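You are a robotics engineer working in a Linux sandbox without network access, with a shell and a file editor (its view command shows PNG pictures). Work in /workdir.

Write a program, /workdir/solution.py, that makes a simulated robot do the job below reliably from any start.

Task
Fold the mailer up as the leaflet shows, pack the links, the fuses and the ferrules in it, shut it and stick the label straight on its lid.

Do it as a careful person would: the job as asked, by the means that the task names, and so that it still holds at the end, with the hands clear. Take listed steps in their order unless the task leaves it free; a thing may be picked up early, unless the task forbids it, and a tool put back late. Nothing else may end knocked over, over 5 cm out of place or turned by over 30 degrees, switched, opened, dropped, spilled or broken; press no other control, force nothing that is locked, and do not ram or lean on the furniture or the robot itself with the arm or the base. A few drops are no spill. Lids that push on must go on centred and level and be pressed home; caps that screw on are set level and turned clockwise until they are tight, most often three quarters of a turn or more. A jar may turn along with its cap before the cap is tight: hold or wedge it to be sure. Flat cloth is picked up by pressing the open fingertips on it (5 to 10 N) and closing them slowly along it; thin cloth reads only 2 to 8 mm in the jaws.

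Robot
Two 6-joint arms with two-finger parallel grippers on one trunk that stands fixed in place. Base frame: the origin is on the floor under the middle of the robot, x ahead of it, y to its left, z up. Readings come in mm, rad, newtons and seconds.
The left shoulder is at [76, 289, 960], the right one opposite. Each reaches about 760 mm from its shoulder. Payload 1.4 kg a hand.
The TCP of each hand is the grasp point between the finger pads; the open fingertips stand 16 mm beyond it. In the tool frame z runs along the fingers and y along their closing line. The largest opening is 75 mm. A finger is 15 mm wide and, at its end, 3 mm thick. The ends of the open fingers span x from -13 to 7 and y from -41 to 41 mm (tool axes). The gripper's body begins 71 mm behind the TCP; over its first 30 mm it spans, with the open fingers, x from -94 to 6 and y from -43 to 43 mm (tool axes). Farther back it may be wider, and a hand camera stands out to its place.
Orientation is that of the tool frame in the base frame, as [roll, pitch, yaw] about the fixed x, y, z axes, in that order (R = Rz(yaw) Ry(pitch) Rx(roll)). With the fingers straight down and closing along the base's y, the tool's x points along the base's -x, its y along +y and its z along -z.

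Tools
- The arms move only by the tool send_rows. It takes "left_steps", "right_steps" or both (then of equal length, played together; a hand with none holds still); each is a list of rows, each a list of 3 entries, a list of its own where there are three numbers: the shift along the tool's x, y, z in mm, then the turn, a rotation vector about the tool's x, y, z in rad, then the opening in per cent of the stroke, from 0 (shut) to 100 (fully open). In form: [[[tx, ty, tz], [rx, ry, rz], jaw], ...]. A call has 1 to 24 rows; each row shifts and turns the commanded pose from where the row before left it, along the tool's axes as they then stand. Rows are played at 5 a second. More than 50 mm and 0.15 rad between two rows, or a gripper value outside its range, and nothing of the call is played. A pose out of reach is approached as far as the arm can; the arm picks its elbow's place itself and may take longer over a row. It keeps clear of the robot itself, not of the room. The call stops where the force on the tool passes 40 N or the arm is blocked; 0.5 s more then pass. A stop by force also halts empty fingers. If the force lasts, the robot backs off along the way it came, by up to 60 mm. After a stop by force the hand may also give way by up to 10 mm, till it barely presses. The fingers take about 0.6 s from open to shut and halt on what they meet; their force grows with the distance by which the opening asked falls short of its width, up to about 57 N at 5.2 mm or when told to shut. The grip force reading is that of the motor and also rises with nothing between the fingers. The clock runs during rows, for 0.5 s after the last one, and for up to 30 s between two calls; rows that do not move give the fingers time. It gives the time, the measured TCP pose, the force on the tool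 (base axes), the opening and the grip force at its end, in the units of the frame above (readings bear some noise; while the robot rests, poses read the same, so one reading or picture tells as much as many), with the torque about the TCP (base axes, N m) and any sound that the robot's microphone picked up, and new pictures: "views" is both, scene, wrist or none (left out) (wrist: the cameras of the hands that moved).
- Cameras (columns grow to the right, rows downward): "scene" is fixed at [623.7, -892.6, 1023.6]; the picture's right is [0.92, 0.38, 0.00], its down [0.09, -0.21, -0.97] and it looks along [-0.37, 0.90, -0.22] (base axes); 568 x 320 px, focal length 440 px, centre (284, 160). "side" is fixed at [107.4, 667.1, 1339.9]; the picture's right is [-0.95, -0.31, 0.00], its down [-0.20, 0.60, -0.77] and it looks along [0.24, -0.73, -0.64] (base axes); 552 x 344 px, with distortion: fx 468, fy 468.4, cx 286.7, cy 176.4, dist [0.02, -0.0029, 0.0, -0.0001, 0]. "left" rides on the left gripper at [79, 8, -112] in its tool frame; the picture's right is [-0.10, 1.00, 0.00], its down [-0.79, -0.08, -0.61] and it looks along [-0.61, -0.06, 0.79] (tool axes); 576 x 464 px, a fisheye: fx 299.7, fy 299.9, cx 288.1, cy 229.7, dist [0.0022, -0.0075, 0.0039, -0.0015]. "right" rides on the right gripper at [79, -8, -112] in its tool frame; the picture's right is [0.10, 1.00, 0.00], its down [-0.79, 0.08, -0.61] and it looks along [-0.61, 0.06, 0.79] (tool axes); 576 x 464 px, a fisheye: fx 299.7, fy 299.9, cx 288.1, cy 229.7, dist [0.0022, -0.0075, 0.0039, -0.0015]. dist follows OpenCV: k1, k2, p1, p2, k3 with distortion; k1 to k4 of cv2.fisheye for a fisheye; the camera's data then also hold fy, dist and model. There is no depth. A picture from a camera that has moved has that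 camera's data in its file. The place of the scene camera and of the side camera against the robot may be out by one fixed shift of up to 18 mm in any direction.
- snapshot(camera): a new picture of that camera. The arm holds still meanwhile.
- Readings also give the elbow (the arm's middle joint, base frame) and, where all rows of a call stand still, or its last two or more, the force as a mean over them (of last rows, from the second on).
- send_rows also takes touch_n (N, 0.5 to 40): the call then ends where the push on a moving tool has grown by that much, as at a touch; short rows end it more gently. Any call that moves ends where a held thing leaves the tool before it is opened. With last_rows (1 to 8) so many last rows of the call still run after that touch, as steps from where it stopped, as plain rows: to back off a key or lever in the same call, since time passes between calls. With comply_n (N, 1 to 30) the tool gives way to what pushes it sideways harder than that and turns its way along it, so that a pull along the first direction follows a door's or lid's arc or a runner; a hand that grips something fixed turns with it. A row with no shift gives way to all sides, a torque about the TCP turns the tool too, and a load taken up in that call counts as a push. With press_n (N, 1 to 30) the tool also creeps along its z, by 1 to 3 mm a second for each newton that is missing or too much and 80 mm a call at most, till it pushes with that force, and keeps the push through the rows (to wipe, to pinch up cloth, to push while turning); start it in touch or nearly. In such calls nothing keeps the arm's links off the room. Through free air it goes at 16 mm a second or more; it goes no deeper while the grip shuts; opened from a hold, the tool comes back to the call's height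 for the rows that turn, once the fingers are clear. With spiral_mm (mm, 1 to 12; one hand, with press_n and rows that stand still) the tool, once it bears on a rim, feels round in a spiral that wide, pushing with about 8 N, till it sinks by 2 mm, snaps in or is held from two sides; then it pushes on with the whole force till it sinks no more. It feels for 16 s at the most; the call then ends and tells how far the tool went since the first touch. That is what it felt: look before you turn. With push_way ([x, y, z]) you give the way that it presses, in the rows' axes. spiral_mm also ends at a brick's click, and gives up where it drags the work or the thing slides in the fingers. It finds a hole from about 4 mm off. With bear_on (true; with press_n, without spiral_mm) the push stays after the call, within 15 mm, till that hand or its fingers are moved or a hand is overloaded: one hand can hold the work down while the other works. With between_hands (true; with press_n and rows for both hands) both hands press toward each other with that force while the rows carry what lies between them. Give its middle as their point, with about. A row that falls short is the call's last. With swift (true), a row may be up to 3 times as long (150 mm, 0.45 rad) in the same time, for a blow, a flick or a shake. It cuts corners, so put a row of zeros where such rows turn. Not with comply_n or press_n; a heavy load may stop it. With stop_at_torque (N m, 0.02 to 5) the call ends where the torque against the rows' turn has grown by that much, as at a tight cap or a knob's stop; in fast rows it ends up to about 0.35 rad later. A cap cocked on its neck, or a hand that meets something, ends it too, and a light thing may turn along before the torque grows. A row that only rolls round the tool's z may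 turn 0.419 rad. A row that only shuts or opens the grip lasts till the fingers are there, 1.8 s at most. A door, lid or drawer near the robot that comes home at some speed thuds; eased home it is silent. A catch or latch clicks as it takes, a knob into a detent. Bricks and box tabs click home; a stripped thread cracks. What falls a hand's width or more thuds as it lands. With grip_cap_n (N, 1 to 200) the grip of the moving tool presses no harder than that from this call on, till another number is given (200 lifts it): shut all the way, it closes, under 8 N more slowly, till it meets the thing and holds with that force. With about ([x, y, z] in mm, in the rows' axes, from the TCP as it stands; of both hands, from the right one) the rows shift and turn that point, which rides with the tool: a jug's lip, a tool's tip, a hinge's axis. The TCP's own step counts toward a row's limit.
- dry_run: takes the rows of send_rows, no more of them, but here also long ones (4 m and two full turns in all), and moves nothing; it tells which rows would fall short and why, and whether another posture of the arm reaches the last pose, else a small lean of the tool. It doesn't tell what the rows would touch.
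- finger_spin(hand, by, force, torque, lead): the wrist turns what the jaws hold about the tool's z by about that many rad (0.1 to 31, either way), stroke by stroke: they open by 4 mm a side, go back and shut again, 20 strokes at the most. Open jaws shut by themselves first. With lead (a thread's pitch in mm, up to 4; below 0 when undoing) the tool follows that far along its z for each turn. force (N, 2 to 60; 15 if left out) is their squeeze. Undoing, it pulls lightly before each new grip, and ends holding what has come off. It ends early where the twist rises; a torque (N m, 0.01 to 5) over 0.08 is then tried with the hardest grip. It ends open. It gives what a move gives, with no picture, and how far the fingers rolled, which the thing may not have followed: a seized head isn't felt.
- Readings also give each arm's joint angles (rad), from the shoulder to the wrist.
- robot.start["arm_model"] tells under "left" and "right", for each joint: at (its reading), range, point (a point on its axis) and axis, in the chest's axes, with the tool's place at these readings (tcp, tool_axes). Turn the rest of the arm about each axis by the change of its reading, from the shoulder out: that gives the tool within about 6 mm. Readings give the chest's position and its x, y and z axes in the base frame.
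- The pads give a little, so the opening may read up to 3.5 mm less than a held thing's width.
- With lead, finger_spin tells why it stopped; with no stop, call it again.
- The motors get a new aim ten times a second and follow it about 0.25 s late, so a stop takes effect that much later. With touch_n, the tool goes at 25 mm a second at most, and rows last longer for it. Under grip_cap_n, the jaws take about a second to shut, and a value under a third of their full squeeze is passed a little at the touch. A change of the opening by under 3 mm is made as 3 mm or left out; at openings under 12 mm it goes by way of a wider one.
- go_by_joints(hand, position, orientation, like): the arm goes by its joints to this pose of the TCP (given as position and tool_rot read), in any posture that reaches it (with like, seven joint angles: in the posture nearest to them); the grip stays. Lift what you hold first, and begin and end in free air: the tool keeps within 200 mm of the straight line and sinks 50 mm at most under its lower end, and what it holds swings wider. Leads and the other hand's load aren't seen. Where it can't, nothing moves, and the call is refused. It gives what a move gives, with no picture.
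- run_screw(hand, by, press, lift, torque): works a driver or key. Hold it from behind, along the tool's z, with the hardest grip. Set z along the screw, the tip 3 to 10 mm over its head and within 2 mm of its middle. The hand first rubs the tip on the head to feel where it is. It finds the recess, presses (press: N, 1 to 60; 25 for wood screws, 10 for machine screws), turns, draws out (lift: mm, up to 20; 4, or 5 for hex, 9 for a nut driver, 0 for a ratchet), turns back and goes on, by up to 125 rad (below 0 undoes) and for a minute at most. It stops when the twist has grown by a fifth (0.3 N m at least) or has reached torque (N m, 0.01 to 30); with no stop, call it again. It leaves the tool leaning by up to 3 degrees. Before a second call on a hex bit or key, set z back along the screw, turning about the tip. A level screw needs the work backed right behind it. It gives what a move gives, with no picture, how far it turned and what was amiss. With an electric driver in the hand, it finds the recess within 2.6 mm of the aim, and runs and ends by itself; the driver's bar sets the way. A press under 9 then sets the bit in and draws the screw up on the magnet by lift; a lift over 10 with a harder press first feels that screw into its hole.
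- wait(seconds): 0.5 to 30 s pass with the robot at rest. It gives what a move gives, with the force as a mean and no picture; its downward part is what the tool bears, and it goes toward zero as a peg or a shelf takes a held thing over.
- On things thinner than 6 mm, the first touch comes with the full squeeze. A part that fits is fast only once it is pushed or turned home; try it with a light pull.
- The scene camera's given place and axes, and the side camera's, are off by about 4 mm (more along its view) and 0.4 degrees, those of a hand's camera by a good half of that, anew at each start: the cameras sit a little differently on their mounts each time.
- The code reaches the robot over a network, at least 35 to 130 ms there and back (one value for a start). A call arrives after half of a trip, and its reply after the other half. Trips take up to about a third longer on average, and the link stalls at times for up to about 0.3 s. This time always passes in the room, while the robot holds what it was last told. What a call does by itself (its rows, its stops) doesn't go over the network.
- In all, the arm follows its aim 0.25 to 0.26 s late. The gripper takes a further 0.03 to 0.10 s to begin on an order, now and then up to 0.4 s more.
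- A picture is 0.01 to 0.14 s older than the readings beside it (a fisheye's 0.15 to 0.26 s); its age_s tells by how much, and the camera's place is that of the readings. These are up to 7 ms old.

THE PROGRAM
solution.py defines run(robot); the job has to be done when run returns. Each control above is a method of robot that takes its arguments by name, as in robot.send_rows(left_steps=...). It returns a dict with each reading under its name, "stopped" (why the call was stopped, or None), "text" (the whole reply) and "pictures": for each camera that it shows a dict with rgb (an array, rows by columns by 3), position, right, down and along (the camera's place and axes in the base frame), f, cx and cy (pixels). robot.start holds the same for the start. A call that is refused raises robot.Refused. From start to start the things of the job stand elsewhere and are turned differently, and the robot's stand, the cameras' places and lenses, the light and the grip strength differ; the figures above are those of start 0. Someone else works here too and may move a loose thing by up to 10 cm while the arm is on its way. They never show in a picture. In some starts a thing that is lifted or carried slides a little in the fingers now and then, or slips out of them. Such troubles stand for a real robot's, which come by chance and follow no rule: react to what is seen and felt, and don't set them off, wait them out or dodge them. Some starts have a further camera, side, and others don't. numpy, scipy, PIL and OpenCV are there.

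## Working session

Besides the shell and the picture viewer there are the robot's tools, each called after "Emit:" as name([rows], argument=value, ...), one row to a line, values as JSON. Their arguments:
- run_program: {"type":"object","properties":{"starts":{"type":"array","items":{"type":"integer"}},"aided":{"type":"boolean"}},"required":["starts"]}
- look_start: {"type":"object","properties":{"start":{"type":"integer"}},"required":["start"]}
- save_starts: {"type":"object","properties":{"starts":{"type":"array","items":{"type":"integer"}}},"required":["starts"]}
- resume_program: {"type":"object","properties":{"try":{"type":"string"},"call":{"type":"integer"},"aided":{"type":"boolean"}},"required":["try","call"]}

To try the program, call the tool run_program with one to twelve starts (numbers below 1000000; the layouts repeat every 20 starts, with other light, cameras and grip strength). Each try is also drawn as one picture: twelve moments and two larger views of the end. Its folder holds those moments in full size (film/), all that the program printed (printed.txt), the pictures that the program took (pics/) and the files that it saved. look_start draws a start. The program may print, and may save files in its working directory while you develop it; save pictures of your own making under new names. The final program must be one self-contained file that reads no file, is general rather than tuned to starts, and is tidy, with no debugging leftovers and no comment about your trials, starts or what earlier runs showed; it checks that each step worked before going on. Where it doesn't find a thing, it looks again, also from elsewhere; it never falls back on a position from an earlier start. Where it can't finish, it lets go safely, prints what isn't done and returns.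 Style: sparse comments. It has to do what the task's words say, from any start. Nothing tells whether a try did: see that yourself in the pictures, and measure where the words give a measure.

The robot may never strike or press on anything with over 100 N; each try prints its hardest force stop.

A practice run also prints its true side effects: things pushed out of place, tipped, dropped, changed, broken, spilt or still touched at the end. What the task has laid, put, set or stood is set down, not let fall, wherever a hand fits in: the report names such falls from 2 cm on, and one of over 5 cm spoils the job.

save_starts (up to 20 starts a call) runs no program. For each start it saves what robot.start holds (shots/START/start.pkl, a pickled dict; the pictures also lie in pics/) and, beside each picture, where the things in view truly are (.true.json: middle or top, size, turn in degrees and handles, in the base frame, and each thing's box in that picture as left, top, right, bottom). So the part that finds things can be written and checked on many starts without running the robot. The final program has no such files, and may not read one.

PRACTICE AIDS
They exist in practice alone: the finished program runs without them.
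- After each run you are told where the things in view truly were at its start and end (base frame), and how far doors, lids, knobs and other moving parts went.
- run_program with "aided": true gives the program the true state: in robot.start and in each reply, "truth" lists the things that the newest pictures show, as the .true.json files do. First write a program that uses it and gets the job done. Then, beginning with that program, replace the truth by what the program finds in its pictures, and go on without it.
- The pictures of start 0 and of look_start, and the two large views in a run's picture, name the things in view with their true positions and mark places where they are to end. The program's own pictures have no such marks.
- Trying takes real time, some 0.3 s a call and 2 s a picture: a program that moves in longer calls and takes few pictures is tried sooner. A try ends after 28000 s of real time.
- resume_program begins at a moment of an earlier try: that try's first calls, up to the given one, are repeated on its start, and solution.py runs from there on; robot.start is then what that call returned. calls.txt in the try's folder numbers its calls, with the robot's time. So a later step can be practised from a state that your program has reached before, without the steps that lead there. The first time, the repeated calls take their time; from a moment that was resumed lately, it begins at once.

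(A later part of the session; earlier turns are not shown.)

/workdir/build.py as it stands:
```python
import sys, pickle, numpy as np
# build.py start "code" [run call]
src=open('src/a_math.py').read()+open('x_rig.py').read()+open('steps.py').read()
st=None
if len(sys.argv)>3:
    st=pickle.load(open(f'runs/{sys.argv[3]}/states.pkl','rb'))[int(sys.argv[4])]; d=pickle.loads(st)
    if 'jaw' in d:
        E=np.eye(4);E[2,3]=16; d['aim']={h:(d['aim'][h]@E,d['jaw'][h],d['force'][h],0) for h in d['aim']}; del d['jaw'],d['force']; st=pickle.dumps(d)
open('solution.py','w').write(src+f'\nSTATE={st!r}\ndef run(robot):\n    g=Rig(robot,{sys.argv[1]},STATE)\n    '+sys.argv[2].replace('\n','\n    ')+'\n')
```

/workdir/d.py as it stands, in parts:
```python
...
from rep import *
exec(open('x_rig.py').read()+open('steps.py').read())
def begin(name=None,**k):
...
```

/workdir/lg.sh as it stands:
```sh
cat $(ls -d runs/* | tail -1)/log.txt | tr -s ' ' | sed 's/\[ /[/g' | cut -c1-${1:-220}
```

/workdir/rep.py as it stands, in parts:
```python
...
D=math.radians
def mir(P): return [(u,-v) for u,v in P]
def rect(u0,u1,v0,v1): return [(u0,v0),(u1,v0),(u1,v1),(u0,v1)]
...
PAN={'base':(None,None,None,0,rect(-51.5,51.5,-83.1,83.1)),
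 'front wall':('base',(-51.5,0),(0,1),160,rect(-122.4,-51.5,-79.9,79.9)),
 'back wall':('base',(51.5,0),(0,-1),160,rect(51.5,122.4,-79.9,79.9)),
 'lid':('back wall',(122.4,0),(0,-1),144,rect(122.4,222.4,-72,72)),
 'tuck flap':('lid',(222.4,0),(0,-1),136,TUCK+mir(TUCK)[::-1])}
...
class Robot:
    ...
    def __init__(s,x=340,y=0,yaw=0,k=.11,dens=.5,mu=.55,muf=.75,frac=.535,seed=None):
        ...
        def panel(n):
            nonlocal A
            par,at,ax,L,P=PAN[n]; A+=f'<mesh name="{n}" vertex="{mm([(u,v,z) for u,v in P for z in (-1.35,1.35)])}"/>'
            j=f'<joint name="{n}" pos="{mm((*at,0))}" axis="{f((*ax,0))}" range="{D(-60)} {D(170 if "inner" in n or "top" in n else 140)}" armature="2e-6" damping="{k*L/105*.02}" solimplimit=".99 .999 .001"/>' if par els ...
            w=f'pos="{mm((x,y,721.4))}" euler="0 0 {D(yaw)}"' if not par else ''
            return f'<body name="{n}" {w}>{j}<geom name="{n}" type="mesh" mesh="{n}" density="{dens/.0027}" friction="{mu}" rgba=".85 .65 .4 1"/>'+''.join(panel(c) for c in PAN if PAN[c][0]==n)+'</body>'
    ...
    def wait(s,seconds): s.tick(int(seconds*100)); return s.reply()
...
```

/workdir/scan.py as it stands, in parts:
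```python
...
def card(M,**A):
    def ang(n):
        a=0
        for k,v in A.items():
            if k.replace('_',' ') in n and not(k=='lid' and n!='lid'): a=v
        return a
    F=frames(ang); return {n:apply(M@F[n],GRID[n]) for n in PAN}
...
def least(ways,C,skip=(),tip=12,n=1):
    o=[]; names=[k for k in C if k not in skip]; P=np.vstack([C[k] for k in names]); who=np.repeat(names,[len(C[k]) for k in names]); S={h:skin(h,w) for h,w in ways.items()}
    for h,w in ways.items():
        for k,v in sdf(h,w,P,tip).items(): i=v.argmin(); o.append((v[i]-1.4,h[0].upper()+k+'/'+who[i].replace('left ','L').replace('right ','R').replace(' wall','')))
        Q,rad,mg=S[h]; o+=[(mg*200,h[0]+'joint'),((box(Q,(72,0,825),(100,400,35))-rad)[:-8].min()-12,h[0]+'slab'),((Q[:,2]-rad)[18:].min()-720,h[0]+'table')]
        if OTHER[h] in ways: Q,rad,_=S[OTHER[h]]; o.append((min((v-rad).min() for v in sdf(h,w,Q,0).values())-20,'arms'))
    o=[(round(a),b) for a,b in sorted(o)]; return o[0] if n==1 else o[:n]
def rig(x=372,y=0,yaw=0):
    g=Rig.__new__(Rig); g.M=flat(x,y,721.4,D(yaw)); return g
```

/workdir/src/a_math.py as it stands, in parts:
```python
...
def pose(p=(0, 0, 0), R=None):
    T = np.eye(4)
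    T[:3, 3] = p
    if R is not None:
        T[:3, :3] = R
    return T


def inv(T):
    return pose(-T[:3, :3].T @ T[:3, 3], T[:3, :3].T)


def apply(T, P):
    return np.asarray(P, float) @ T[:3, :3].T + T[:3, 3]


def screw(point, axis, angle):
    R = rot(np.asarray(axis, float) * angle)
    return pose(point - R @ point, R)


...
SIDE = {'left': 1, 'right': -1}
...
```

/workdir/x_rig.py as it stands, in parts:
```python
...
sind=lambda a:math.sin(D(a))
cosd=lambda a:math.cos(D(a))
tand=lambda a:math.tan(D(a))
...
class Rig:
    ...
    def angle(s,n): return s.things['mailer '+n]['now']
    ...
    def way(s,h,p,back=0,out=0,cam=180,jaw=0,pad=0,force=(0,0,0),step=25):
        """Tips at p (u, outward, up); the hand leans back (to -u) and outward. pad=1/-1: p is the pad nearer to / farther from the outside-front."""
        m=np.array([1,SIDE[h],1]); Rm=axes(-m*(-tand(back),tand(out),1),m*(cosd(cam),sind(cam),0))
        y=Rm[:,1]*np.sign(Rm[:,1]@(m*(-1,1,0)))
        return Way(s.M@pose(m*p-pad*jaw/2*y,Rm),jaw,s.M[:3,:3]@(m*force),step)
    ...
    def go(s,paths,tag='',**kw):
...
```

```bash
cd /workdir && python3 build.py 16 "g.look(); log(g.M[:3,3],g.local(L),g.local(R))
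g.go({L:[g.way(L,(-20,200,130),10,30,90)]}); release(g,R,80); g.go({R:[g.way(R,(0,200,130),20,30)]},views='both'); g.look(); base_hold(g,L,top=60)
ear(g,R,1,12); g.look(); need(g,'right back ear',60); ear(g,R,-1,12); g.look(); need(g,'right front ear',60)
side_up(g,R); g.look(); i0=g.angle('right inner wall')+g.angle('right wall top'); assert i0>8; side_up2(g,R,i0); g.look(); need(g,'right outer wall',60); side_roll(g,R); side_off(g,R); g.snap('side'); g.snap('scene')" 033_start16 44
```

```text
(no output)
```

Emit:
resume_program(try="033_start16", call=44, aided=true)

```text
start 16: the program crashed; ended at 217 s after 9 calls; force stops 0; side effects: mb box is still touched; picture: runs/035_start16/film.png
truly, at the start (base frame, mm): mailer middle [324.0, 10.0, 721.0], turned -87.0 degrees; links middle [565.0, -179.0, 737.0], turned -4.0 degrees; mailer inside top [328.0, 10.0, 723.0], turned -87.0 degrees; fuses middle [560.0, -257.0, 737.0], turned -4.0 degrees; ferrules middle [554.0, -334.0, 737.0], turned -4.0 degrees; label middle [441.0, 424.0, 795.0], turned -91.0 degrees; mailer left outer wall middle [318.0, 129.0, 721.0], turned to -0.0 degrees (shut 90.0, open 0.0); mailer left wall top middle [316.0, 168.0, 721.0], turned to -0.0 degrees (shut 90.0, open 0.0); mailer left back ear middle [404.0, 117.0, 721.0], turned to 0.0 degrees (shut 90.0, open 0.0); mailer left front ear middle [233.0, 109.0, 721.0], turned to -0.0 degrees (shut 90.0, open 0.0); mailer left inner wall middle [314.0, 206.0, 721.0], turned to -0.0 degrees (shut 90.0, open 0.0); mailer back wall middle [411.0, 15.0, 721.0], turned to -0.0 degrees (shut 90.0, open 0.0); mailer front wall middle [237.0, 6.0, 721.0], turned to 0.0 degrees (shut 90.0, open 0.0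); mailer left lid wing middle [491.0, 117.0, 721.0], turned to 0.0 degrees (shut 90.0, open 0.0); mailer lid middle [496.0, 19.0, 721.0], turned to -0.0 degrees (shut 90.0, open 0.0); mailer right outer wall middle [330.0, -109.0, 721.0], turned to -0.0 degrees (shut 90.0, open 0.0)
truly, at the end (base frame, mm): mailer middle [383.0, 14.0, 721.0], turned -85.0 degrees; links middle [565.0, -179.0, 737.0], turned -4.0 degrees; mailer inside top [387.0, 14.0, 723.0], turned -85.0 degrees; fuses middle [560.0, -257.0, 737.0], turned -4.0 degrees; ferrules middle [554.0, -334.0, 737.0], turned -4.0 degrees; label middle [441.0, 424.0, 795.0], turned -91.0 degrees; mailer left outer wall middle [372.0, 132.0, 722.0], turned to 0.6 degrees (shut 90.0, open 0.0); mailer left front ear middle [317.0, 111.0, 755.0], turned to -1.1 degrees (shut 90.0, open 0.0); mailer left back ear middle [434.0, 121.0, 754.0], turned to -1.1 degrees (shut 90.0, open 0.0); mailer left wall top middle [369.0, 171.0, 722.0], turned to 0.0 degrees (shut 90.0, open 0.0); mailer front wall middle [327.0, 9.0, 756.0], turned to 81.7 degrees (shut 90.0, open 0.0); mailer back wall middle [443.0, 19.0, 756.0], turned to 76.0 degrees (shut 90.0, open 0.0); mailer right front ear middle [335.0, -94.0, 755.0], turned to -1.1 degrees (shut 90.0, open 0.0); mailer right wall top middle [397.0, -144.0, 722.0], turned to 0.6 degrees (shut 90.0, open 0.0); mailer right inner wall middle [400.0, -181.0, 722.0], turned to 0.1 degrees (shut 90.0, open 0.0); mailer right lid wing middle [456.0, -73.0, 842.0], turned to 37.8 degrees (shut 90.0, open 0.0)
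truly, parts that move: mailer left outer wall turns from 90 (shut) to 0 (open) degrees: -0 at the start, -0 to 0.6 on the way, 0.6 at the end; mailer left wall top turns from 90 (shut) to 0 (open) degrees: -0 at the start, -0.1 to -0 on the way, 0 at the end; mailer left back ear turns from 90 (shut) to 0 (open) degrees: 0 at the start, -1.1 to 0 on the way, -1.1 at the end; mailer left front ear turns from 90 (shut) to 0 (open) degrees: -0 at the start, -3.7 to -0 on the way, -1.1 at the end; mailer left inner wall turns from 90 (shut) to 0 (open) degrees: -0 at the start, -0 to 0.1 on the way, 0.1 at the end; mailer back wall turns from 90 (shut) to 0 (open) degrees: -0 at the start, -0 to 76.4 on the way, 76 at the end; mailer front wall turns from 90 (shut) to 0 (open) degrees: 0 at the start, 0 to 137.6 on the way, 81.7 at the end; mailer left lid wing turns from 90 (shut) to 0 (open) degrees: 0 at the start, 0 to 27.4 on the way, 27.4 at the end
failed
```

```bash
cd /workdir && ./lg.sh 220
```

```text
[373. 10. 721.4] [-84.8 -24.5 119.1] [-13.8 145.7 -1.2]
45 l e[-1 5 1] F[1 -1 0] [0 0] -1 Llid_wing=27 
46 r e[0 1 2] F[2 0 -2] [0 0] -1 Llid_wing=27 
47 r e[-2 0 -1] F[1 0 -2] [0 0] -1 Llid_wing=27 
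48 held l e[-10 6 -3] F[2 -1 24] [1 -2] -1 back=76 front=82 Llid_wing=27 
49 r e[0 -3 -3] F[3 -1 -1] [1 -2] -1 back=76 front=82 Rback_ear=2 
51 ear r e[13 15 9] F[-2 -2 1] [10 4] 5 back=76 front=82 Rback_ear=23 Rlid_wing=38 
53 off r e[-1 -1 1] F[0 2 -3] [10 4] 5 back=76 front=82 Rlid_wing=38 
FAILED right back ear 23.4
```

```bash
cd /workdir && ls runs/035_start16/pics runs/035_start16/film; cat runs/035_start16/calls.txt | tail -10; cat mont.py
```

```text
runs/035_start16/film:
00_134s.png
01_144s.png
02_144s.png
03_172s.png
04_182s.png
05_182s.png
06_186s.png
07_186s.png
08_199s.png
09_213s.png
10_213s.png
11_217s.png

runs/035_start16/pics:
066_left.json
066_left.png
070_right.json
070_right.png
070_scene.json
070_scene.png
075_right.json
075_right.png
078_right.json
078_right.png
44 176.0 s send_rows
45 178.6 s send_rows
46 182.2 s send_rows
47 186.0 s send_rows
48 190.8 s send_rows
49 193.8 s send_rows
50 199.2 s send_rows
51 200.9 s send_rows
52 213.5 s wait
53 216.5 s send_rows
import sys, cv2, numpy as np
# usage: mont.py out cols scale [crop x0,y0,x1,y1|-] [rot] files...
out, cols, sc, crop, rot = sys.argv[1], int(sys.argv[2]), float(sys.argv[3]), sys.argv[4], int(sys.argv[5])
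ims=[]
for f in sys.argv[6:]:
    im=cv2.imread(f)
    if crop!='-':
        x0,y0,x1,y1=map(int,crop.split(',')); im=im[y0:y1,x0:x1]
    if rot: im=im[::-1,::-1]
    im=cv2.resize(im,None,fx=sc,fy=sc,interpolation=cv2.INTER_CUBIC if sc>1 else cv2.INTER_AREA)
    cv2.putText(im,f.split('/')[-1][:-4],(3,12),0,0.4,(0,255,255),1)
    ims.append(im)
h=max(i.shape[0] for i in ims); w=max(i.shape[1] for i in ims)
ims=[np.pad(i,((0,h-i.shape[0]),(0,w-i.shape[1]),(0,0))) for i in ims]
while len(ims)%cols: ims.append(np.zeros_like(ims[0]))
cv2.imwrite(out,np.vstack([np.hstack(ims[i:i+cols]) for i in range(0,len(ims),cols)]))
```

```bash
cd /workdir/runs/035_start16 && python3 ../../mont.py ../../v/a.png 3 0.8 - 0 film/06_186s.png film/08_199s.png film/09_213s.png pics/070_scene.png pics/075_right.png pics/078_right.png
```

```text
(no output)
```

View /workdir/v/a.png

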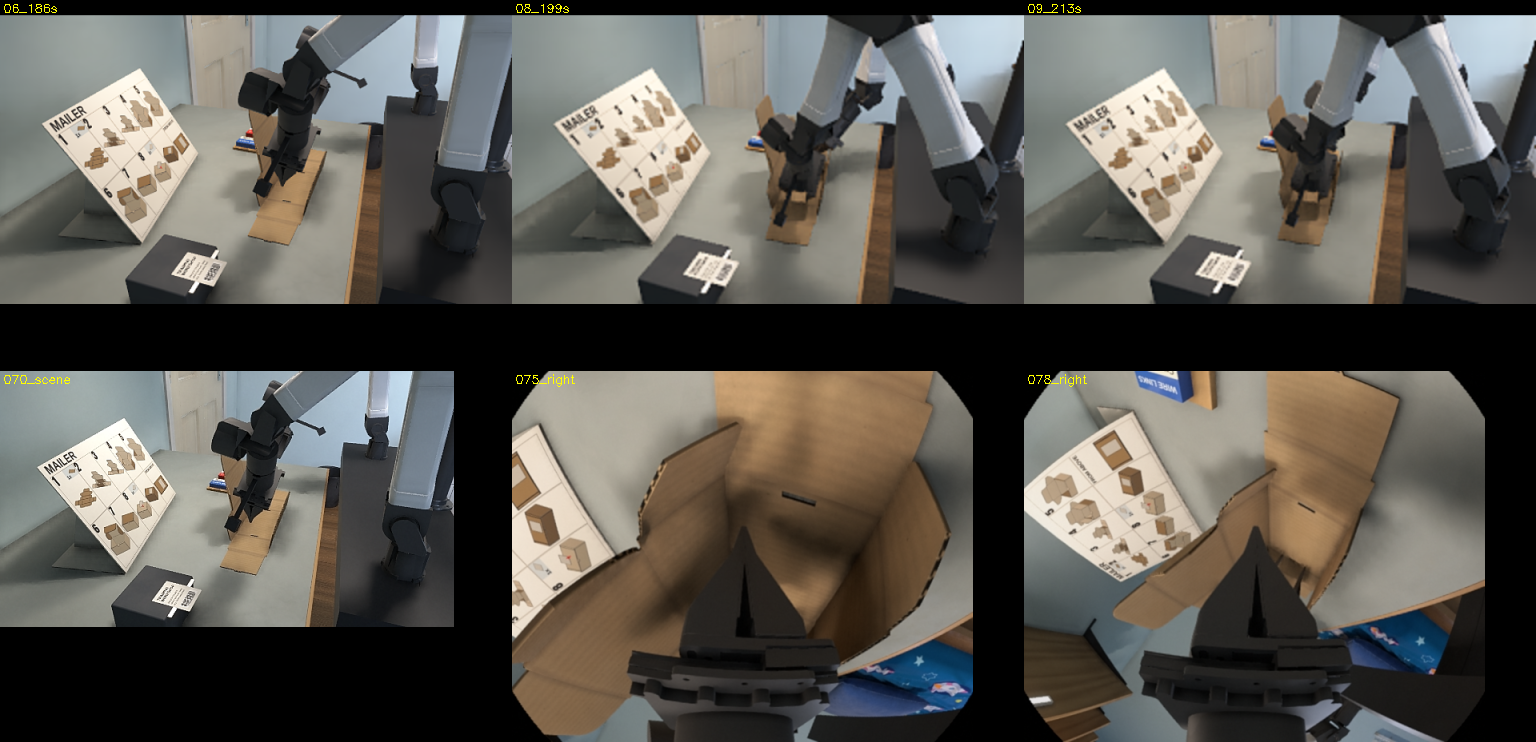

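```bash
cd /workdir && cat >> steps.py <<'E'
def ear_way(g,h,w,a,e,r,s,lean,az,cam,f=0,n=5,step=9,lift=0):
    "the tip behind an ear; the hand leans toward az (0 outward, 90 to the front)"
    e_=np.array([w*cosd(a),0,sind(a)]); m=np.array([-w*sind(a),0,cosd(a)]); V=np.array([0,1.,0])
    rad=V*cosd(e)+m*sind(e); tan=m*cosd(e)-V*sind(e); t=tand(lean)
    return g.way(h,np.array([51.5*w,79.9,lift])+e_*s+rad*r-tan*n,math.degrees(math.atan(t*sind(az))),math.degrees(math.atan(t*cosd(az))),cam,force=tan*f,step=step)
E
cat > t.py <<'E'
from scan import *
import itertools
g=rig(372,0,0); h=R
for a in (80,):
  for e in (0,30,50,70):
    C=card(g.M,front_wall=82,back_wall=a,right_back_ear=e)
    print('s1',e,least({h:ear_way(g,h,1,a,e,33,30,55,min(e,55),180+min(e,55)*.8,n=7)},C,skip=('right back ear',),n=2),least({h:ear_way(g,h,1,a,e,33,30,55,min(e,55),180+min(e,55)*.8,n=7)},{'e':C['right back ear']}))
  for e in (25,45,70,95,125,155):
    C=card(g.M,front_wall=82,back_wall=a,right_back_ear=e); res=[]
    for s,lean,az,cam in itertools.product((18,34),(20,30,40,50),(15,30,45,60,80),(75,90,110,130)):
        W=ear_way(g,h,1,a,e,31,s,lean,az,cam)
        k=least({h:W},{'e':C['right back ear']},tip=16)[0]
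        if k<-3: continue
        res.append((least({h:W},C,skip=('right back ear','base','right outer wall')),(s,lean,az,cam),k))
    print(e,*sorted(res,reverse=True)[:3])
E
time python3 t.py
```

```text
s1 0 [(25, 'Rpalm/Rlid wing'), (31, 'Rfinger/Router')] (-3, 'Rfinger/e')
s1 30 [(34, 'Rfinger/Router'), (38, 'Rpalm/Rlid wing')] (-2, 'Rfinger/e')
s1 50 [(35, 'Rfinger/Router'), (42, 'Rpalm/Rfront ear')] (-2, 'Rfinger/e')
s1 70 [(23, 'Rpalm/Rfront ear'), (24, 'Rfinger/Rfront ear')] (2, 'Rfinger/e')
25 ((26, 'Rpalm/front'), (34, 40, 60, 90), -3) ((26, 'Rfinger/Rlid wing'), (34, 40, 60, 110), -2) ((24, 'Rpalm/Rlid wing'), (18, 30, 60, 90), -3)
45 ((27, 'Rpalm/Rlid wing'), (34, 50, 15, 75), -3) ((22, 'Rpalm/Rlid wing'), (34, 50, 15, 90), -3) ((19, 'Rpalm/Rfront ear'), (18, 30, 80, 110), -3)
70 ((34, 'Rpalm/Rlid wing'), (34, 50, 30, 110), 0) ((34, 'Rpalm/Rfront ear'), (34, 50, 30, 90), -1) ((32, 'Rpalm/Rlid wing'), (34, 40, 30, 75), -3)
95 ((34, 'Rfinger/back'), (34, 30, 45, 90), -3) ((33, 'Rfinger/back'), (34, 30, 45, 75), -3) ((32, 'Rpalm/Rlid wing'), (34, 40, 30, 90), 2)
125 ((30, 'Rfinger/back'), (34, 20, 80, 90), -3) ((29, 'Rpalm/front'), (34, 30, 60, 110), 0) ((29, 'Rpalm/front'), (34, 30, 60, 90), 1)
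155 ((21, 'Rfinger/back'), (34, 50, 45, 130), 11) ((21, 'Rfinger/back'), (34, 40, 60, 130), 8) ((21, 'Rfinger/back'), (34, 40, 45, 110), 9)
real	0m3.344s
user	0m3.263s
sys	0m0.099s
```

```bash
cd /workdir && cat >> steps.py <<'E'
def shifted(g,h,W,u,v,z,step=20): return W._replace(T=pose(g.M[:3,:3]@(u,SIDE[h]*v,z))@W.T,step=step,force=W.force*0)
def ear1(g,h):
    a=g.angle('back wall')+2; at=lambda e,r=33,f=0,**k: ear_way(g,h,1,a,e,r,30,55,np.clip(e,0,55),180+np.clip(e,0,55)*.8,f,n=6,**k)
    g.go({h:[at(-10,85,lift=60,step=25),at(-12,70,step=20),at(-16,50,step=12),at(-16,36)]})
    g.go({h:[at(e,f=2.2) for e in (0,20,40,55,72)]},'ear1',views='wrist')
    g.go({h:[at(e) for e in (50,30,10)]+[at(10,75,step=15),at(10,85,lift=50,step=20)]},'rest',views='wrist')
def ear2(g,h,w,secs=8,top=152):
    a=g.angle('front wall' if w<0 else 'back wall')+2; e0=g.angle(('left ' if h==L else 'right ')+('front' if w<0 else 'back')+' ear')
    at=lambda e,r=31,f=0,**k: ear_way(g,h,w,a,e,r,np.interp(e,(90,140),(32,20)),*((38,48,100) if w>0 else (38,np.interp(e,(0,90),(15,0)),90)),f,**k)
    W=at(e0-22)
    g.go({h:[shifted(g,h,W,-4,55,60,25),shifted(g,h,W,0,35,15),W._replace(step=8)]})
    g.go({h:[at(e,f=2.2) for e in (20,40,60,80,100,120,138,top) if e>e0-5]},'ear2',views='wrist')
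    g.wait(secs)
    g.go({h:[at(e) for e in (130,100,70)]+[shifted(g,h,at(70),0,30,10),shifted(g,h,at(70),0,60,70)]},'off',views='wrist')
E
time python3 d.py "
r,g=begin('front'); r.views=((200,35),); g.quiet=1
g.go({L:[g.way(L,(-20,200,130),10,30,90)]}); release(g,R,80); g.go({R:[g.way(R,(0,200,130),20,30)]}); g.look(); side_hold(g,L); g.look(); keep('e0',r,g)
ear1(g,R); g.look(); ear2(g,R,1,3); g.look(); ear2(g,R,-1,3); g.look(); keep('e1',r,g)
" | cut -c1-200 | tail -11
```

```text
36 held l e[-1 0 2] F[ 0 1 30] [0 0] -2 back=76 front=78 Llid_wing=26 [Louter/Lf0+ Louter/Lf0-]
37 r e[-1 1 0] F[ 6 -1 -3] [0 0] -2 back=76 front=78 Llid_wing=26 [Louter/Lf0+ Louter/Lf0-]
38 ear1 r e[ 0 -1 0] F[ 3 -3 -5] [-2 0] -3 back=78 front=78 Llid_wing=24 Rback_ear=68 [Louter/Lf0+ Louter/Lf0- Rback_ear/Rf0+ Llid_wing/Lf4+ Llid_wing/Lf3+]
39 rest r e[2 0 2] F[ 0 1 -2] [-1 0] -3 back=75 front=78 Llid_wing=24 Rback_ear=32 [Rback_ear/Rf0+ Louter/Lf0+ Louter/Lf0-]
41 r e[10 -6 7] F[-4 -5 6] [0 0] -2 back=75 front=78 Llid_wing=24 Rback_ear=35 [Louter/Lf0+ Louter/Lf0-][Louter/Lf0+ Louter/Lf0- Rback_ear/Rf0+]
42 ear2 r e[ 18 -11 11] F[-4 -7 6] [0 0] -2 back=58 front=78 Llid_wing=22 Rback_ear=140 [Rback_ear/Rf0+ Louter/Lf0+ Louter/Lf0- Llid_wing/Lf3+ Llid_wing/Lf4+ Rback_ear/Rf0-]
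44 off r e[1 0 2] F[ 0 1 -3] [1 1] -2 back=66 front=78 Llid_wing=22 Rback_ear=73 [Rback_ear/Rf0- Louter/Lf0+ Louter/Lf0- Rback_ear/Rf0+]
45 r e[0 0 0] F[-3 -3 5] [0 0] -2 back=66 front=78 Llid_wing=22 Rback_ear=73 [Louter/Lf0+ Louter/Lf0-]
46 ear2 r e[-20 -2 -5] F[-1 0 4] [3 0] -1 back=66 front=104 Llid_wing=22 Rback_ear=73 Rfront_ear=4 [Louter/Lf0+ Louter/Lf0- Rfront_ear/Rf0- Rfront_ear/Rf1- front/Rf0- Rfront_ear/Rf2-]
48 off r e[1 0 1] F[ 0 1 -3] [5 1] 0 back=66 front=78 Llid_wing=22 Rback_ear=73 [Rfront_ear/Rf2- Louter/Lf0+ Louter/Lf0- front/Rf0- Rfront_ear/Rf1- Rfront_ear/Rf0-]

real	0m14.771s
user	0m14.817s
sys	0m0.059s
```

```bash
cd /workdir && python3 - <<'E'
s=open('rep.py').read(); i=s.index('def mir(P)'); j=s.index('FING=')
open('x_card.py','w').write(s[i:j]+'''
def hinge_frame(name,ang):
    par,at,ax,_,_=PAN[name]
    return np.eye(4) if par is None else hinge_frame(par,ang)@screw(np.array([*at,0.]),np.array([*ax,0.]),D(ang.get(name,0)))
_d=np.arange(0,88,2.); _t=np.interp(_d,(0,16,30,50,68,87),(2,4.5,7,15,23,23.5)); _x=np.interp(_d,(0,16,30,50,68,76),(-3.5,-13,-22,-38,-62,-94))
SKIN=np.array([(x,y*t,-d,y) for d,t,x0 in zip(_d,_t,_x) for x in np.linspace(x0,6,5) for y in (1,-1)])
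def touch(g,W,name,ang,gap=0,grow=0,side=-1):
    "W shifted along the panel's normal till the fingers are gap from its outer (side=-1) or inner face"
    F=g.M@hinge_frame(name,ang); P=apply(inv(F)@W.T,SKIN[:,:3]+SKIN[:,3:]*(0,W.jaw/2,0)); O=np.float32(PAN[name][4])
    on=np.array([cv2.pointPolygonTest(O,(p[0],p[1]),True) for p in P])>-grow
    return W._replace(T=pose(F[:3,2]*side*(1.4+gap-(P[on,2]*side).min()))@W.T) if on.any() else W
''')
s=open('build.py').read().replace("open('steps.py').read()","open('x_card.py').read()+open('steps.py').read()"); open('build.py','w').write(s)
s=open('d.py').read().replace("open('steps.py').read()","open('x_card.py').read()+open('steps.py').read()"); open('d.py','w').write(s)
s=open('steps.py').read(); i=s.index('def ear2')
s=s[:i]+'''def ear2(g,h,w,secs=8,top=150):
    wall='front wall' if w<0 else 'back wall'; name=f'{h} {wall[:-5]} ear'; a=g.angle(wall); e0=g.angle(name)
    def at(e,f=0,gap=0,grow=0,r=31):
        x=lambda *v: np.interp(e,(0,25,70,120),v); b=a if w<0 else a-x(0,0,3,6)
        W=ear_way(g,h,w,b,e,r,x(32,32,32,20),*((x(48,46,40,38),x(20,28,45,52),x(110,110,100,100)) if w>0 else (x(42,42,38,36),x(25,15,0,0),90)),f)
        return touch(g,W,name,{wall:b,name:e},gap,grow)
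    W=at(e0,0,7,6)
    g.go({h:[shifted(g,h,W,-4,55,60,25),shifted(g,h,W,0,35,15),W._replace(step=8)]})
    g.go({h:[at(e,2.2) for e in (0,20,40,60,80,100,120,138,top) if e>e0-5]},'ear2',views='wrist')
    g.wait(secs)
    g.go({h:[at(e) for e in (130,100,70)]+[shifted(g,h,at(70),0,30,10),shifted(g,h,at(70),0,60,70)]},'off',views='wrist')
'''
open('steps.py','w').write(s)
E
time python3 d.py "
r,g=begin('e0'); r.views=((200,35),); g.quiet=1
ear1(g,R); g.look(); ear2(g,R,1,3); g.look(); ear2(g,R,-1,3); g.look(); keep('e1',r,g)
" | cut -c1-200 | tail -6 | sed 's/Louter.Lf0.//g'
```

```text
41 ear2 r e[ 16 -16  9] F[-4 -8 6] [0 0] -2 back=57 front=78 Llid_wing=24 Rback_ear=134 [  Rback_ear/Rf0+ Llid_wing/Lf4+ Rback_ear/Rf0-]
43 off r e[1 0 2] F[ 0 1 -3] [1 1] -2 back=67 front=78 Llid_wing=24 Rback_ear=70 [Rback_ear/Rf0-   Rback_ear/Rf0+]
44 r e[0 0 0] F[-2 -3 6] [0 0] -2 back=67 front=78 Llid_wing=24 Rback_ear=70 [ ]
45 ear2 r e[-18 -2 -4] F[ 0 -1 4] [3 0] -1 back=67 front=104 Llid_wing=24 Rback_ear=70 Rfront_ear=4 [  Rfront_ear/Rf0- Rfront_ear/Rf1- front/Rf0- Rfront_ear/Rf2-]
47 off r e[1 0 1] F[ 0 1 -3] [5 0] -1 back=67 front=78 Llid_wing=24 Rback_ear=70 [Rfront_ear/Rf2-   front/Rf0- Rfront_ear/Rf1- Rfront_ear/Rf0-]

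real	0m11.530s
user	0m11.509s
sys	0m0.088s
```

```bash
cd /workdir && cat > t.py <<'E'
from scan import *
import itertools
g=rig(372,0,0); h=R
for w,es in ((1,(28,45,70,95,125,155)),(-1,(0,30,60,90,125,155))):
  nm='right back ear' if w>0 else 'right front ear'
  for e in es:
    a=np.interp(e,(30,90,150),(84,78,70)); C=card(g.M,**({'front_wall':82,'back_wall':a} if w>0 else {'front_wall':a+2,'back_wall':76,'right_back_ear':90}),**{nm.replace(' ','_'):e}); res=[]
    for lean,az,cam in itertools.product((15,25,35,45,55),(-45,-20,0,15,30,45,60,90),(75,90,110,130,180,210)):
        W=ear_way(g,h,w,a,e,31,16,lean,az,cam,n=5)
        k=least({h:W},{'e':C[nm]},tip=26)[0]
        if k<1: continue
        res.append((least({h:W},C,skip=(nm,'base','right outer wall'),tip=25),(lean,az,cam),k))
    print(w,e,*sorted(res,reverse=True)[:3])
E
time python3 t.py | sed "s/'//g"
```

```text
1 28 ((31, Rfinger/Rwall top), (55, 45, 210), 1) ((28, Rfinger/Rwall top), (55, 30, 210), 1) ((27, Rpalm/Rlid wing), (55, 30, 180), 2)
1 45 ((32, Rpalm/Rinner), (55, 45, 210), 2) ((30, Rfinger/Rwall top), (55, 30, 210), 4) ((29, Rpalm/Rlid wing), (55, 45, 180), 3)
1 70 ((35, Rpalm/Rinner), (55, 30, 210), 11) ((34, Rfinger/Rfront ear), (55, 45, 210), 7) ((29, Rpalm/Rlid wing), (55, 45, 180), 8)
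1 95 ((30, Rpalm/Rfront ear), (55, 45, 180), 16) ((30, Rpalm/Rfront ear), (45, 60, 180), 10) ((28, Rpalm/Rlid wing), (55, 30, 210), 19)
1 125 ((35, Rfinger/tuck flap), (35, 90, 180), 3) ((32, Rpalm/Rlid wing), (25, 30, 75), 5) ((30, Rpalm/Rlid wing), (25, 30, 90), 2)
1 155 ((29, Rfinger/back), (25, 60, 90), 13) ((28, Rpalm/front), (25, 90, 110), 7) ((28, Rpalm/front), (25, 90, 90), 11)
-1 0 ((35, Rfinger/front), (45, 15, 90), 1) ((33, Rfinger/front), (45, 30, 110), 2) ((30, rslab), (45, 15, 75), 2)
-1 30 ((36, Rfinger/Rwall top), (35, 0, 210), 1) ((34, Rfinger/front), (45, 30, 130), 2) ((34, Rfinger/front), (45, 0, 75), 5)
-1 60 ((35, Rfinger/front), (45, 15, 210), 15) ((33, rslab), (55, 15, 180), 17) ((33, Rfinger/front), (45, 0, 90), 3)
-1 90 ((30, Rfinger/front), (45, 0, 90), 8) ((29, Rfinger/front), (55, 15, 180), 21) ((29, Rfinger/front), (45, 15, 110), 7)
-1 125 ((25, Rfinger/front), (45, 0, 90), 9) ((25, Rfinger/front), (35, 0, 90), 4) ((23, Rfinger/front), (35, 0, 110), 9)
-1 155 ((20, Rfinger/front), (25, -20, 75), 5) ((20, Rfinger/front), (15, -45, 75), 2) ((19, Rfinger/front), (15, -20, 90), 4)
real	0m6.724s
user	0m6.777s
sys	0m0.093s
```

```bash
cd /workdir && python3 - <<'E'
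s=open('steps.py').read(); i=s.index('def ear1')
s=s[:i]+'''EARS={1:((0,28,50,75,100,125,155),(56,55,55,53,46,40,38),(2,22,35,47,58,76,88),(180,185,188,188,182,180,180)),-1:((0,30,60,90,125,155),(45,45,45,42,34,26),(20,10,3,0,-5,-18),(90,90,90,90,90,82))}
def ear_at(g,h,w,a,e,r=31,f=0,**k):
    K=EARS[w]; return ear_way(g,h,w,a+np.interp(e,(0,40,90,150),(6,6,0,-6)),e,r,np.interp(e,(0,60),(18,16)),*[np.interp(e,K[0],x) for x in K[1:]],f,**k)
def ear2(g,h,w,secs=8,top=154):
    wall='front wall' if w<0 else 'back wall'; name=f'{h} {wall[:-5]} ear'; a=g.angle(wall); e0=g.angle(name); at=lambda *p,**k: ear_at(g,h,w,a,*p,**k)
    W=at(e0,35,n=20)
    g.go({h:[shifted(g,h,W,0,50,65,25),shifted(g,h,W,0,32,12),W._replace(step=8)]})
    g.go({h:[at(e,r,2.3) for e,r in ((0,35),(20,33),(40,32),(60,31),(80,31),(100,30),(120,30),(138,30),(top,30)) if e>e0-5]},'ear2',views='wrist')
    g.wait(secs)
    g.go({h:[at(e) for e in (130,100,75)]+[shifted(g,h,at(75),0,30,10),shifted(g,h,at(75),0,60,70)]},'off',views='wrist')
'''
open('steps.py','w').write(s)
E
cat > t.py <<'E'
from scan import *
g=rig(372,0,0); h=R
for w in (1,-1):
  nm='right back ear' if w>0 else 'right front ear'; o=[]
  for e in (0,28,50,75,100,125,154):
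    a=78+np.interp(e,(0,40,90,150),(6,6,0,-6)); C=card(g.M,**({'front_wall':82,'back_wall':a} if w>0 else {'front_wall':a,'back_wall':76,'right_back_ear':90}),**{nm.replace(' ','_'):e}); W=ear_at(g,h,w,78,e)
    o.append((e,least({h:W},C,skip=(nm,'base','right outer wall'),tip=25),least({h:W},{'e':C[nm]},tip=26)[0]))
  print(o)
E
python3 t.py | sed "s/'//g"; time python3 d.py "
r,g=begin('e0'); r.views=((200,35),); g.quiet=1
ear2(g,R,1,3); g.look(); ear2(g,R,-1,3); g.look(); keep('e1',r,g)
" | cut -c1-200 | tail -6 | sed 's/Louter.Lf0.//g'
```

```text
[(0, (28, Rpalm/Rlid wing), 1), (28, (28, Rpalm/Rlid wing), 2), (50, (31, Rpalm/Rlid wing), 5), (75, (29, Rpalm/Rlid wing), 9), (100, (28, Rpalm/Rfront ear), 13), (125, (31, Rpalm/Rfront ear), 10), (154, (28, Rcamera/front), 13)]
[(0, (34, Rfinger/front), 2), (28, (33, Rfinger/front), 2), (50, (32, Rfinger/front), 2), (75, (32, Rfinger/front), 5), (100, (31, Rfinger/Rback ear), 6), (125, (27, Rfinger/front), 5), (154, (21, Rfinger/front), 7)]
38 ear2 r e[ 6 -5 5] F[-5 -6 5] [0 0] -2 back=50 front=78 Llid_wing=26 Rback_ear=140 [  Rback_ear/Rf0+ Llid_wing/Lf4+ Llid_wing/Lf3+]
40 off r e[0 0 1] F[ 1 1 -4] [1 0] -2 back=65 front=78 Llid_wing=26 Rback_ear=75 [Rback_ear/Rf0+  ]
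42 r e[0 0 0] F[-2 -3 7] [0 0] -2 back=65 front=78 Llid_wing=26 Rback_ear=75 [ ][ ]
43 ear2 r e[ 4 -7 3] F[-2 -6 6] [1 0] -1 back=65 front=74 Llid_wing=26 Rback_ear=75 Rfront_ear=140 [  Rfront_ear/Rf0- Rfront_ear/Rf0+]
45 off r e[1 0 1] F[ 0 1 -3] [0 1] -2 back=65 front=73 Llid_wing=26 Rback_ear=75 Rfront_ear=75 [Rfront_ear/Rf0+   Rfront_ear/Rf0-]

real	0m8.757s
user	0m8.839s
sys	0m0.036s
```

```bash
cd /workdir && sed -i 's/np.interp(e,(0,40,90,150),(6,6,0,-6)),e,r,np.interp(e,(0,60),(18,16))/np.interp(e,(0,40,90,150),(4,4,0,-4)),e,r,np.interp(e,(0,70,155),(28,27,9))/' steps.py && time python3 d.py "
r,g=begin('e0'); r.views=((200,35),); g.quiet=1
ear2(g,R,1,3); g.look(); ear2(g,R,-1,3); g.look(); keep('e1',r,g)
" | cut -c1-200 | tail -6 | sed 's/Louter.Lf0.//g'
```

```text
38 ear2 r e[18 -4 17] F[-6 -7 9] [-1 0] -2 back=43 front=78 Llid_wing=26 Rback_ear=141 [  Rback_ear/Rf0+ Llid_wing/Lf4+]
40 off r e[1 0 2] F[ 0 1 -4] [0 0] -2 back=65 front=78 Llid_wing=26 Rback_ear=76 [Rback_ear/Rf0+  ]
42 r e[0 0 0] F[-2 -3 7] [0 0] -2 back=65 front=78 Llid_wing=26 Rback_ear=76 [ ][ ]
43 ear2 r e[7 0 3] F[-2 -5 5] [0 1] -2 back=65 front=77 Llid_wing=26 Rback_ear=76 Rfront_ear=140 [  Rfront_ear/Rf0- Rfront_ear/Rf0+ Rfront_ear/Rf1+]
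45 off r e[1 0 1] F[ 0 1 -3] [-2 1] -3 back=65 front=72 Llid_wing=26 Rback_ear=76 Rfront_ear=75 [Rfront_ear/Rf0+   Rfront_ear/Rf1+ Rfront_ear/Rf0-]

real	0m8.778s
user	0m8.871s
sys	0m0.038s
```

```bash
cd /workdir && sed -i 's/170 if "inner" in n or "top" in n else 140/170 if "inner" in n or "top" in n or "ear" in n else 140/' rep.py && sed -i 's/(28,27,9))/(24,23,12))/; s/secs=8,top=154/secs=8,top=150/' steps.py && python3 d.py "
r,g=begin('e0'); r.views=((200,35),); g.quiet=1
ear2(g,R,1,3); g.look(); ear2(g,R,-1,3); g.look(); keep('e1',r,g)
" | cut -c1-200 | tail -6 | sed 's/Louter.Lf0.//g'
python3 build.py 16 "g.look(); side_hold(g,L)
ear2(g,R,1); g.look(); need(g,'right back ear',60); ear2(g,R,-1); g.look(); need(g,'right front ear',60)" 035_start16 47
```

```text
38 ear2 r e[11 0 9] F[-4 -6 5] [0 0] -2 back=60 front=78 Llid_wing=26 Rback_ear=153 [  Rback_ear/Rf0+ Llid_wing/Lf4+]
40 off r e[1 0 1] F[ 0 1 -4] [1 0] -2 back=63 front=78 Llid_wing=26 Rback_ear=81 [Rback_ear/Rf0+  ]
42 r e[0 0 0] F[-2 -3 7] [0 0] -2 back=63 front=78 Llid_wing=26 Rback_ear=81 [ ][ ]
43 ear2 r e[0 2 3] F[-3 -4 4] [1 0] -2 back=63 front=74 Llid_wing=26 Rback_ear=81 Rfront_ear=150 [  Rfront_ear/Rf0- Rfront_ear/Rf0+ Rfront_ear/Rf1+]
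45 off r e[1 0 1] F[ 0 1 -3] [1 0] -2 back=63 front=73 Llid_wing=26 Rback_ear=81 Rfront_ear=80 [Rfront_ear/Rf0+   Rfront_ear/Rf0-]
```

Emit:
resume_program(try="035_start16", call=47, aided=true)

```text
start 16: the program crashed; ended at 233 s after 10 calls; force stops 0; side effects: mb box left side is still touched; picture: runs/036_start16/film.png
truly, at the start (base frame, mm): mailer middle [324.0, 10.0, 721.0], turned -87.0 degrees; links middle [565.0, -179.0, 737.0], turned -4.0 degrees; mailer inside top [328.0, 10.0, 723.0], turned -87.0 degrees; fuses middle [560.0, -257.0, 737.0], turned -4.0 degrees; ferrules middle [554.0, -334.0, 737.0], turned -4.0 degrees; label middle [441.0, 424.0, 795.0], turned -91.0 degrees; mailer left outer wall middle [318.0, 129.0, 721.0], turned to -0.0 degrees (shut 90.0, open 0.0); mailer left wall top middle [316.0, 168.0, 721.0], turned to -0.0 degrees (shut 90.0, open 0.0); mailer left back ear middle [404.0, 117.0, 721.0], turned to 0.0 degrees (shut 90.0, open 0.0); mailer left front ear middle [233.0, 109.0, 721.0], turned to -0.0 degrees (shut 90.0, open 0.0); mailer left inner wall middle [314.0, 206.0, 721.0], turned to -0.0 degrees (shut 90.0, open 0.0); mailer back wall middle [411.0, 15.0, 721.0], turned to -0.0 degrees (shut 90.0, open 0.0); mailer front wall middle [237.0, 6.0, 721.0], turned to 0.0 degrees (shut 90.0, open 0.0); mailer left lid wing middle [491.0, 117.0, 721.0], turned to 0.0 degrees (shut 90.0, open 0.0); mailer lid middle [496.0, 19.0, 721.0], turned to -0.0 degrees (shut 90.0, open 0.0); mailer right outer wall middle [330.0, -109.0, 721.0], turned to -0.0 degrees (shut 90.0, open 0.0)
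truly, at the end (base frame, mm): mailer middle [376.0, 9.0, 722.0], turned -90.0 degrees; links middle [565.0, -179.0, 737.0], turned -4.0 degrees; mailer inside top [380.0, 9.0, 723.0], turned -90.0 degrees; fuses middle [560.0, -257.0, 737.0], turned -4.0 degrees; ferrules middle [554.0, -334.0, 737.0], turned -4.0 degrees; label middle [441.0, 424.0, 795.0], turned -91.0 degrees; mailer left wall top middle [377.0, 167.0, 721.0], turned to 0.5 degrees (shut 90.0, open 0.0); mailer left outer wall middle [376.0, 128.0, 721.0], turned to -0.0 degrees (shut 90.0, open 0.0); mailer left inner wall middle [377.0, 205.0, 722.0], turned to 0.1 degrees (shut 90.0, open 0.0); mailer left front ear middle [320.0, 112.0, 755.0], turned to -1.1 degrees (shut 90.0, open 0.0); mailer left back ear middle [444.0, 111.0, 752.0], turned to -1.1 degrees (shut 90.0, open 0.0); mailer right front ear middle [321.0, -93.0, 755.0], turned to 4.9 degrees (shut 90.0, open 0.0); mailer right wall top middle [375.0, -149.0, 722.0], turned to 1.1 degrees (shut 90.0, open 0.0); mailer right inner wall middle [374.0, -187.0, 722.0], turned to 0.2 degrees (shut 90.0, open 0.0); mailer right outer wall middle [375.0, -110.0, 722.0], turned to -0.0 degrees (shut 90.0, open 0.0); mailer right back ear middle [422.0, -70.0, 762.0], turned to 92.0 degrees (shut 90.0, open 0.0)
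truly, parts that move: mailer left outer wall turns from 90 (shut) to 0 (open) degrees: -0 at the start, -0 to 0.4 on the way, -0 at the end; mailer left wall top turns from 90 (shut) to 0 (open) degrees: -0 at the start, -0.1 to 0.5 on the way, 0.5 at the end; mailer left back ear turns from 90 (shut) to 0 (open) degrees: 0 at the start, -1.1 to 0 on the way, -1.1 at the end; mailer left front ear turns from 90 (shut) to 0 (open) degrees: -0 at the start, -1.1 to -0 on the way, -1.1 at the end; mailer left inner wall turns from 90 (shut) to 0 (open) degrees: -0 at the start, -0 to 0.1 on the way, 0.1 at the end; mailer back wall turns from 90 (shut) to 0 (open) degrees: -0 at the start, -0 to 76.3 on the way, 62.5 at the end; mailer front wall turns from 90 (shut) to 0 (open) degrees: 0 at the start, 0 to 115.4 on the way, 115.4 at the end; mailer left lid wing turns from 90 (shut) to 0 (open) degrees: 0 at the start, 0 to 27.4 on the way, 27.4 at the end
failed
```

```bash
cd /workdir && ./lg.sh 220
```

```text
48 held l e[-6 5 -5] F[0 -1 26] [0 0] -1 front=82 Llid_wing=27 
49 r e[0 -1 1] F[0 0 1] [0 0] -1 
50 ear2 r e[4 4 4] F[-2 -3 1] [0 0] -1 back=62 front=82 Rback_ear=155 
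52 off r e[3 1 2] F[0 1 1] [0 0] -1 Rback_ear=92 
54 r e[-3 -1 -1] F[0 -1 2] [0 0] -1 front=82 
55 ear2 r e[-21 -4 -2] F[-5 -2 2] [0 0] -1 front=115 Rback_ear=92 Rfront_ear=6 
57 off r e[0 -1 0] F[0 0 -1] [3 -1] 0 Rback_ear=92 Rfront_ear=5 
FAILED right front ear 4.9
```

```bash
cd /workdir && sed -i 's/np.interp(e,(0,70,155),(24,23,12))/np.interp(e,(0,40,90,155),(12,14,18,13))/; s/((0,35),(20,33),(40,32)/((0,38),(20,36),(40,33)/; s/W=at(e0,35,n=20)/W=at(e0,38,n=20)/; s/(56,55,55,53,46,40,38)/(52,52,52,51,46,40,38)/; s/(20,10,3,0,-5,-18)/(26,12,3,0,-5,-18)/' steps.py
python3 d.py "
r,g=begin('e0'); r.views=((200,35),); g.quiet=1
ear2(g,R,1,3); g.look(); ear2(g,R,-1,3); g.look(); keep('e1',r,g)
" | cut -c1-200 | grep ear2 | sed 's/Louter.Lf0.//g'
python3 build.py 16 "g.look(); ear2(g,R,-1); g.look(); need(g,'right front ear',60)
release(g,L,50); base_hold(g,L,top=50)
side_up(g,R); g.look(); i0=g.angle('right inner wall')+g.angle('right wall top'); assert i0>8; side_up2(g,R,i0); g.look(); need(g,'right outer wall',60); side_roll(g,R); side_off(g,R); g.snap('scene')" 036_start16 52
```

```text
38 ear2 r e[2 1 2] F[-5 -5 4] [0 0] -2 back=62 front=78 Llid_wing=26 Rback_ear=144 [  Rback_ear/Rf0+]
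43 ear2 r e[-1 0 2] F[-3 -4 4] [1 0] -1 back=64 front=73 Llid_wing=26 Rback_ear=76 Rfront_ear=149 [  Rfront_ear/Rf0- Rfront_ear/Rf0+]
```

Emit:
resume_program(try="036_start16", call=52, aided=true)

```text
start 16: the program crashed; ended at 270 s after 17 calls; force stops 0; side effects: mb box is still touched; mb box right side is still touched; mb box right inner is still touched; picture: runs/037_start16/film.png
truly, at the start (base frame, mm): mailer middle [324.0, 10.0, 721.0], turned -87.0 degrees; links middle [565.0, -179.0, 737.0], turned -4.0 degrees; mailer inside top [328.0, 10.0, 723.0], turned -87.0 degrees; fuses middle [560.0, -257.0, 737.0], turned -4.0 degrees; ferrules middle [554.0, -334.0, 737.0], turned -4.0 degrees; label middle [441.0, 424.0, 795.0], turned -91.0 degrees; mailer left outer wall middle [318.0, 129.0, 721.0], turned to -0.0 degrees (shut 90.0, open 0.0); mailer left wall top middle [316.0, 168.0, 721.0], turned to -0.0 degrees (shut 90.0, open 0.0); mailer left back ear middle [404.0, 117.0, 721.0], turned to 0.0 degrees (shut 90.0, open 0.0); mailer left front ear middle [233.0, 109.0, 721.0], turned to -0.0 degrees (shut 90.0, open 0.0); mailer left inner wall middle [314.0, 206.0, 721.0], turned to -0.0 degrees (shut 90.0, open 0.0); mailer back wall middle [411.0, 15.0, 721.0], turned to -0.0 degrees (shut 90.0, open 0.0); mailer front wall middle [237.0, 6.0, 721.0], turned to 0.0 degrees (shut 90.0, open 0.0); mailer left lid wing middle [491.0, 117.0, 721.0], turned to 0.0 degrees (shut 90.0, open 0.0); mailer lid middle [496.0, 19.0, 721.0], turned to -0.0 degrees (shut 90.0, open 0.0); mailer right outer wall middle [330.0, -109.0, 721.0], turned to -0.0 degrees (shut 90.0, open 0.0)
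truly, at the end (base frame, mm): mailer middle [376.0, 11.0, 721.0], turned -91.0 degrees; links middle [565.0, -179.0, 737.0], turned -4.0 degrees; mailer inside top [380.0, 11.0, 723.0], turned -91.0 degrees; fuses middle [560.0, -257.0, 737.0], turned -4.0 degrees; ferrules middle [554.0, -334.0, 737.0], turned -4.0 degrees; label middle [441.0, 424.0, 795.0], turned -91.0 degrees; mailer right inner wall middle [375.0, -39.0, 780.0], turned to 114.3 degrees (shut 90.0, open 0.0); mailer right wall top middle [374.0, -69.0, 796.0], turned to 6.3 degrees (shut 90.0, open 0.0); mailer right outer wall middle [374.0, -71.0, 757.0], turned to 92.1 degrees (shut 90.0, open 0.0); mailer right front ear middle [336.0, -62.0, 760.0], turned to 105.7 degrees (shut 90.0, open 0.0); mailer left outer wall middle [378.0, 130.0, 721.0], turned to -0.0 degrees (shut 90.0, open 0.0); mailer right back ear middle [421.0, -66.0, 762.0], turned to 97.6 degrees (shut 90.0, open 0.0); mailer left front ear middle [317.0, 115.0, 754.0], turned to -1.1 degrees (shut 90.0, open 0.0); mailer left back ear middle [445.0, 113.0, 752.0], turned to -1.1 degrees (shut 90.0, open 0.0); mailer left wall top middle [378.0, 169.0, 722.0], turned to 0.5 degrees (shut 90.0, open 0.0); mailer front wall middle [315.0, 12.0, 755.0], turned to 75.3 degrees (shut 90.0, open 0.0)
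truly, parts that move: mailer left outer wall turns from 90 (shut) to 0 (open) degrees: -0 at the start, -0 to 0.1 on the way, -0 at the end; mailer left wall top turns from 90 (shut) to 0 (open) degrees: -0 at the start, -0.1 to 0.5 on the way, 0.5 at the end; mailer left back ear turns from 90 (shut) to 0 (open) degrees: 0 at the start, -1.1 to 0 on the way, -1.1 at the end; mailer left front ear turns from 90 (shut) to 0 (open) degrees: -0 at the start, -1.1 to -0 on the way, -1.1 at the end; mailer left inner wall turns from 90 (shut) to 0 (open) degrees: -0 at the start, -0 to 0.1 on the way, 0.1 at the end; mailer back wall turns from 90 (shut) to 0 (open) degrees: -0 at the start, -0 to 76.3 on the way, 63 at the end; mailer front wall turns from 90 (shut) to 0 (open) degrees: 0 at the start, 0 to 81.8 on the way, 75.3 at the end; mailer left lid wing turns from 90 (shut) to 0 (open) degrees: 0 at the start, 0 to 27.4 on the way, 26.8 at the end
short
```

```bash
cd /workdir && ./lg.sh 220
```

```text
54 r e[-2 -1 0] F[0 -2 1] [0 0] -1 front=82 
55 ear2 r e[-7 2 0] F[-3 -3 2] [0 0] -1 front=72 Rback_ear=92 Rfront_ear=159 
57 off r e[0 0 0] F[0 0 -2] [0 0] -1 Rback_ear=92 Rfront_ear=95 
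58 l e[-1 -1 1] F[1 0 -3] [0 0] -1 Rback_ear=92 Rfront_ear=95 
59 held l e[-11 6 -3] F[2 0 24] [2 -2] -1 back=63 front=72 Rfront_ear=95 
60 r e[-1 -1 -2] F[-3 0 -1] [1 -2] -1 back=63 front=72 Llid_wing=27 
61 r e[-2 0 -1] F[-1 0 7] [1 -2] -1 back=63 front=72 
62 pinned r e[-2 0 0] F[-2 -13 7] l e[-11 5 -3] F[2 4 26] [1 -2] -1 back=63 front=72 
63 creased r e[-2 -2 -5] F[1 -2 1] [1 -2] -1 back=63 front=72 Rfront_ear=95 Rinner=56 Rwall_top=13 
64 let r e[-1 0 0] F[0 0 -2] l e[-11 6 -3] F[1 0 24] [1 -2] -1 back=63 front=72 Rinner=25 
65 r e[-2 1 -1] F[0 -1 0] [0 0] -1 back=63 front=72 Rinner=25 
67 stood r e[-1 1 -1] F[-2 -3 1] [0 0] -1 front=72 Rback_ear=92 Rfront_ear=95 Rinner=51 Router=84 Rwall_top=11 
68 over r e[-4 -4 -5] F[-2 -3 3] [0 0] -1 front=72 Rback_ear=96 Rfront_ear=99 Rinner=90 Router=93 Rwall_top=14 
69 down r e[4 15 20] F[-2 -2 1] stopped in row 6 (right hand): the held thing left the tool; the commanded pose is now the measured one [2 3] -1 front=75 Rback_ear=99 Rfront_ear=108 Rinner=115 Router=94 Rwall_top=6 stopp
```

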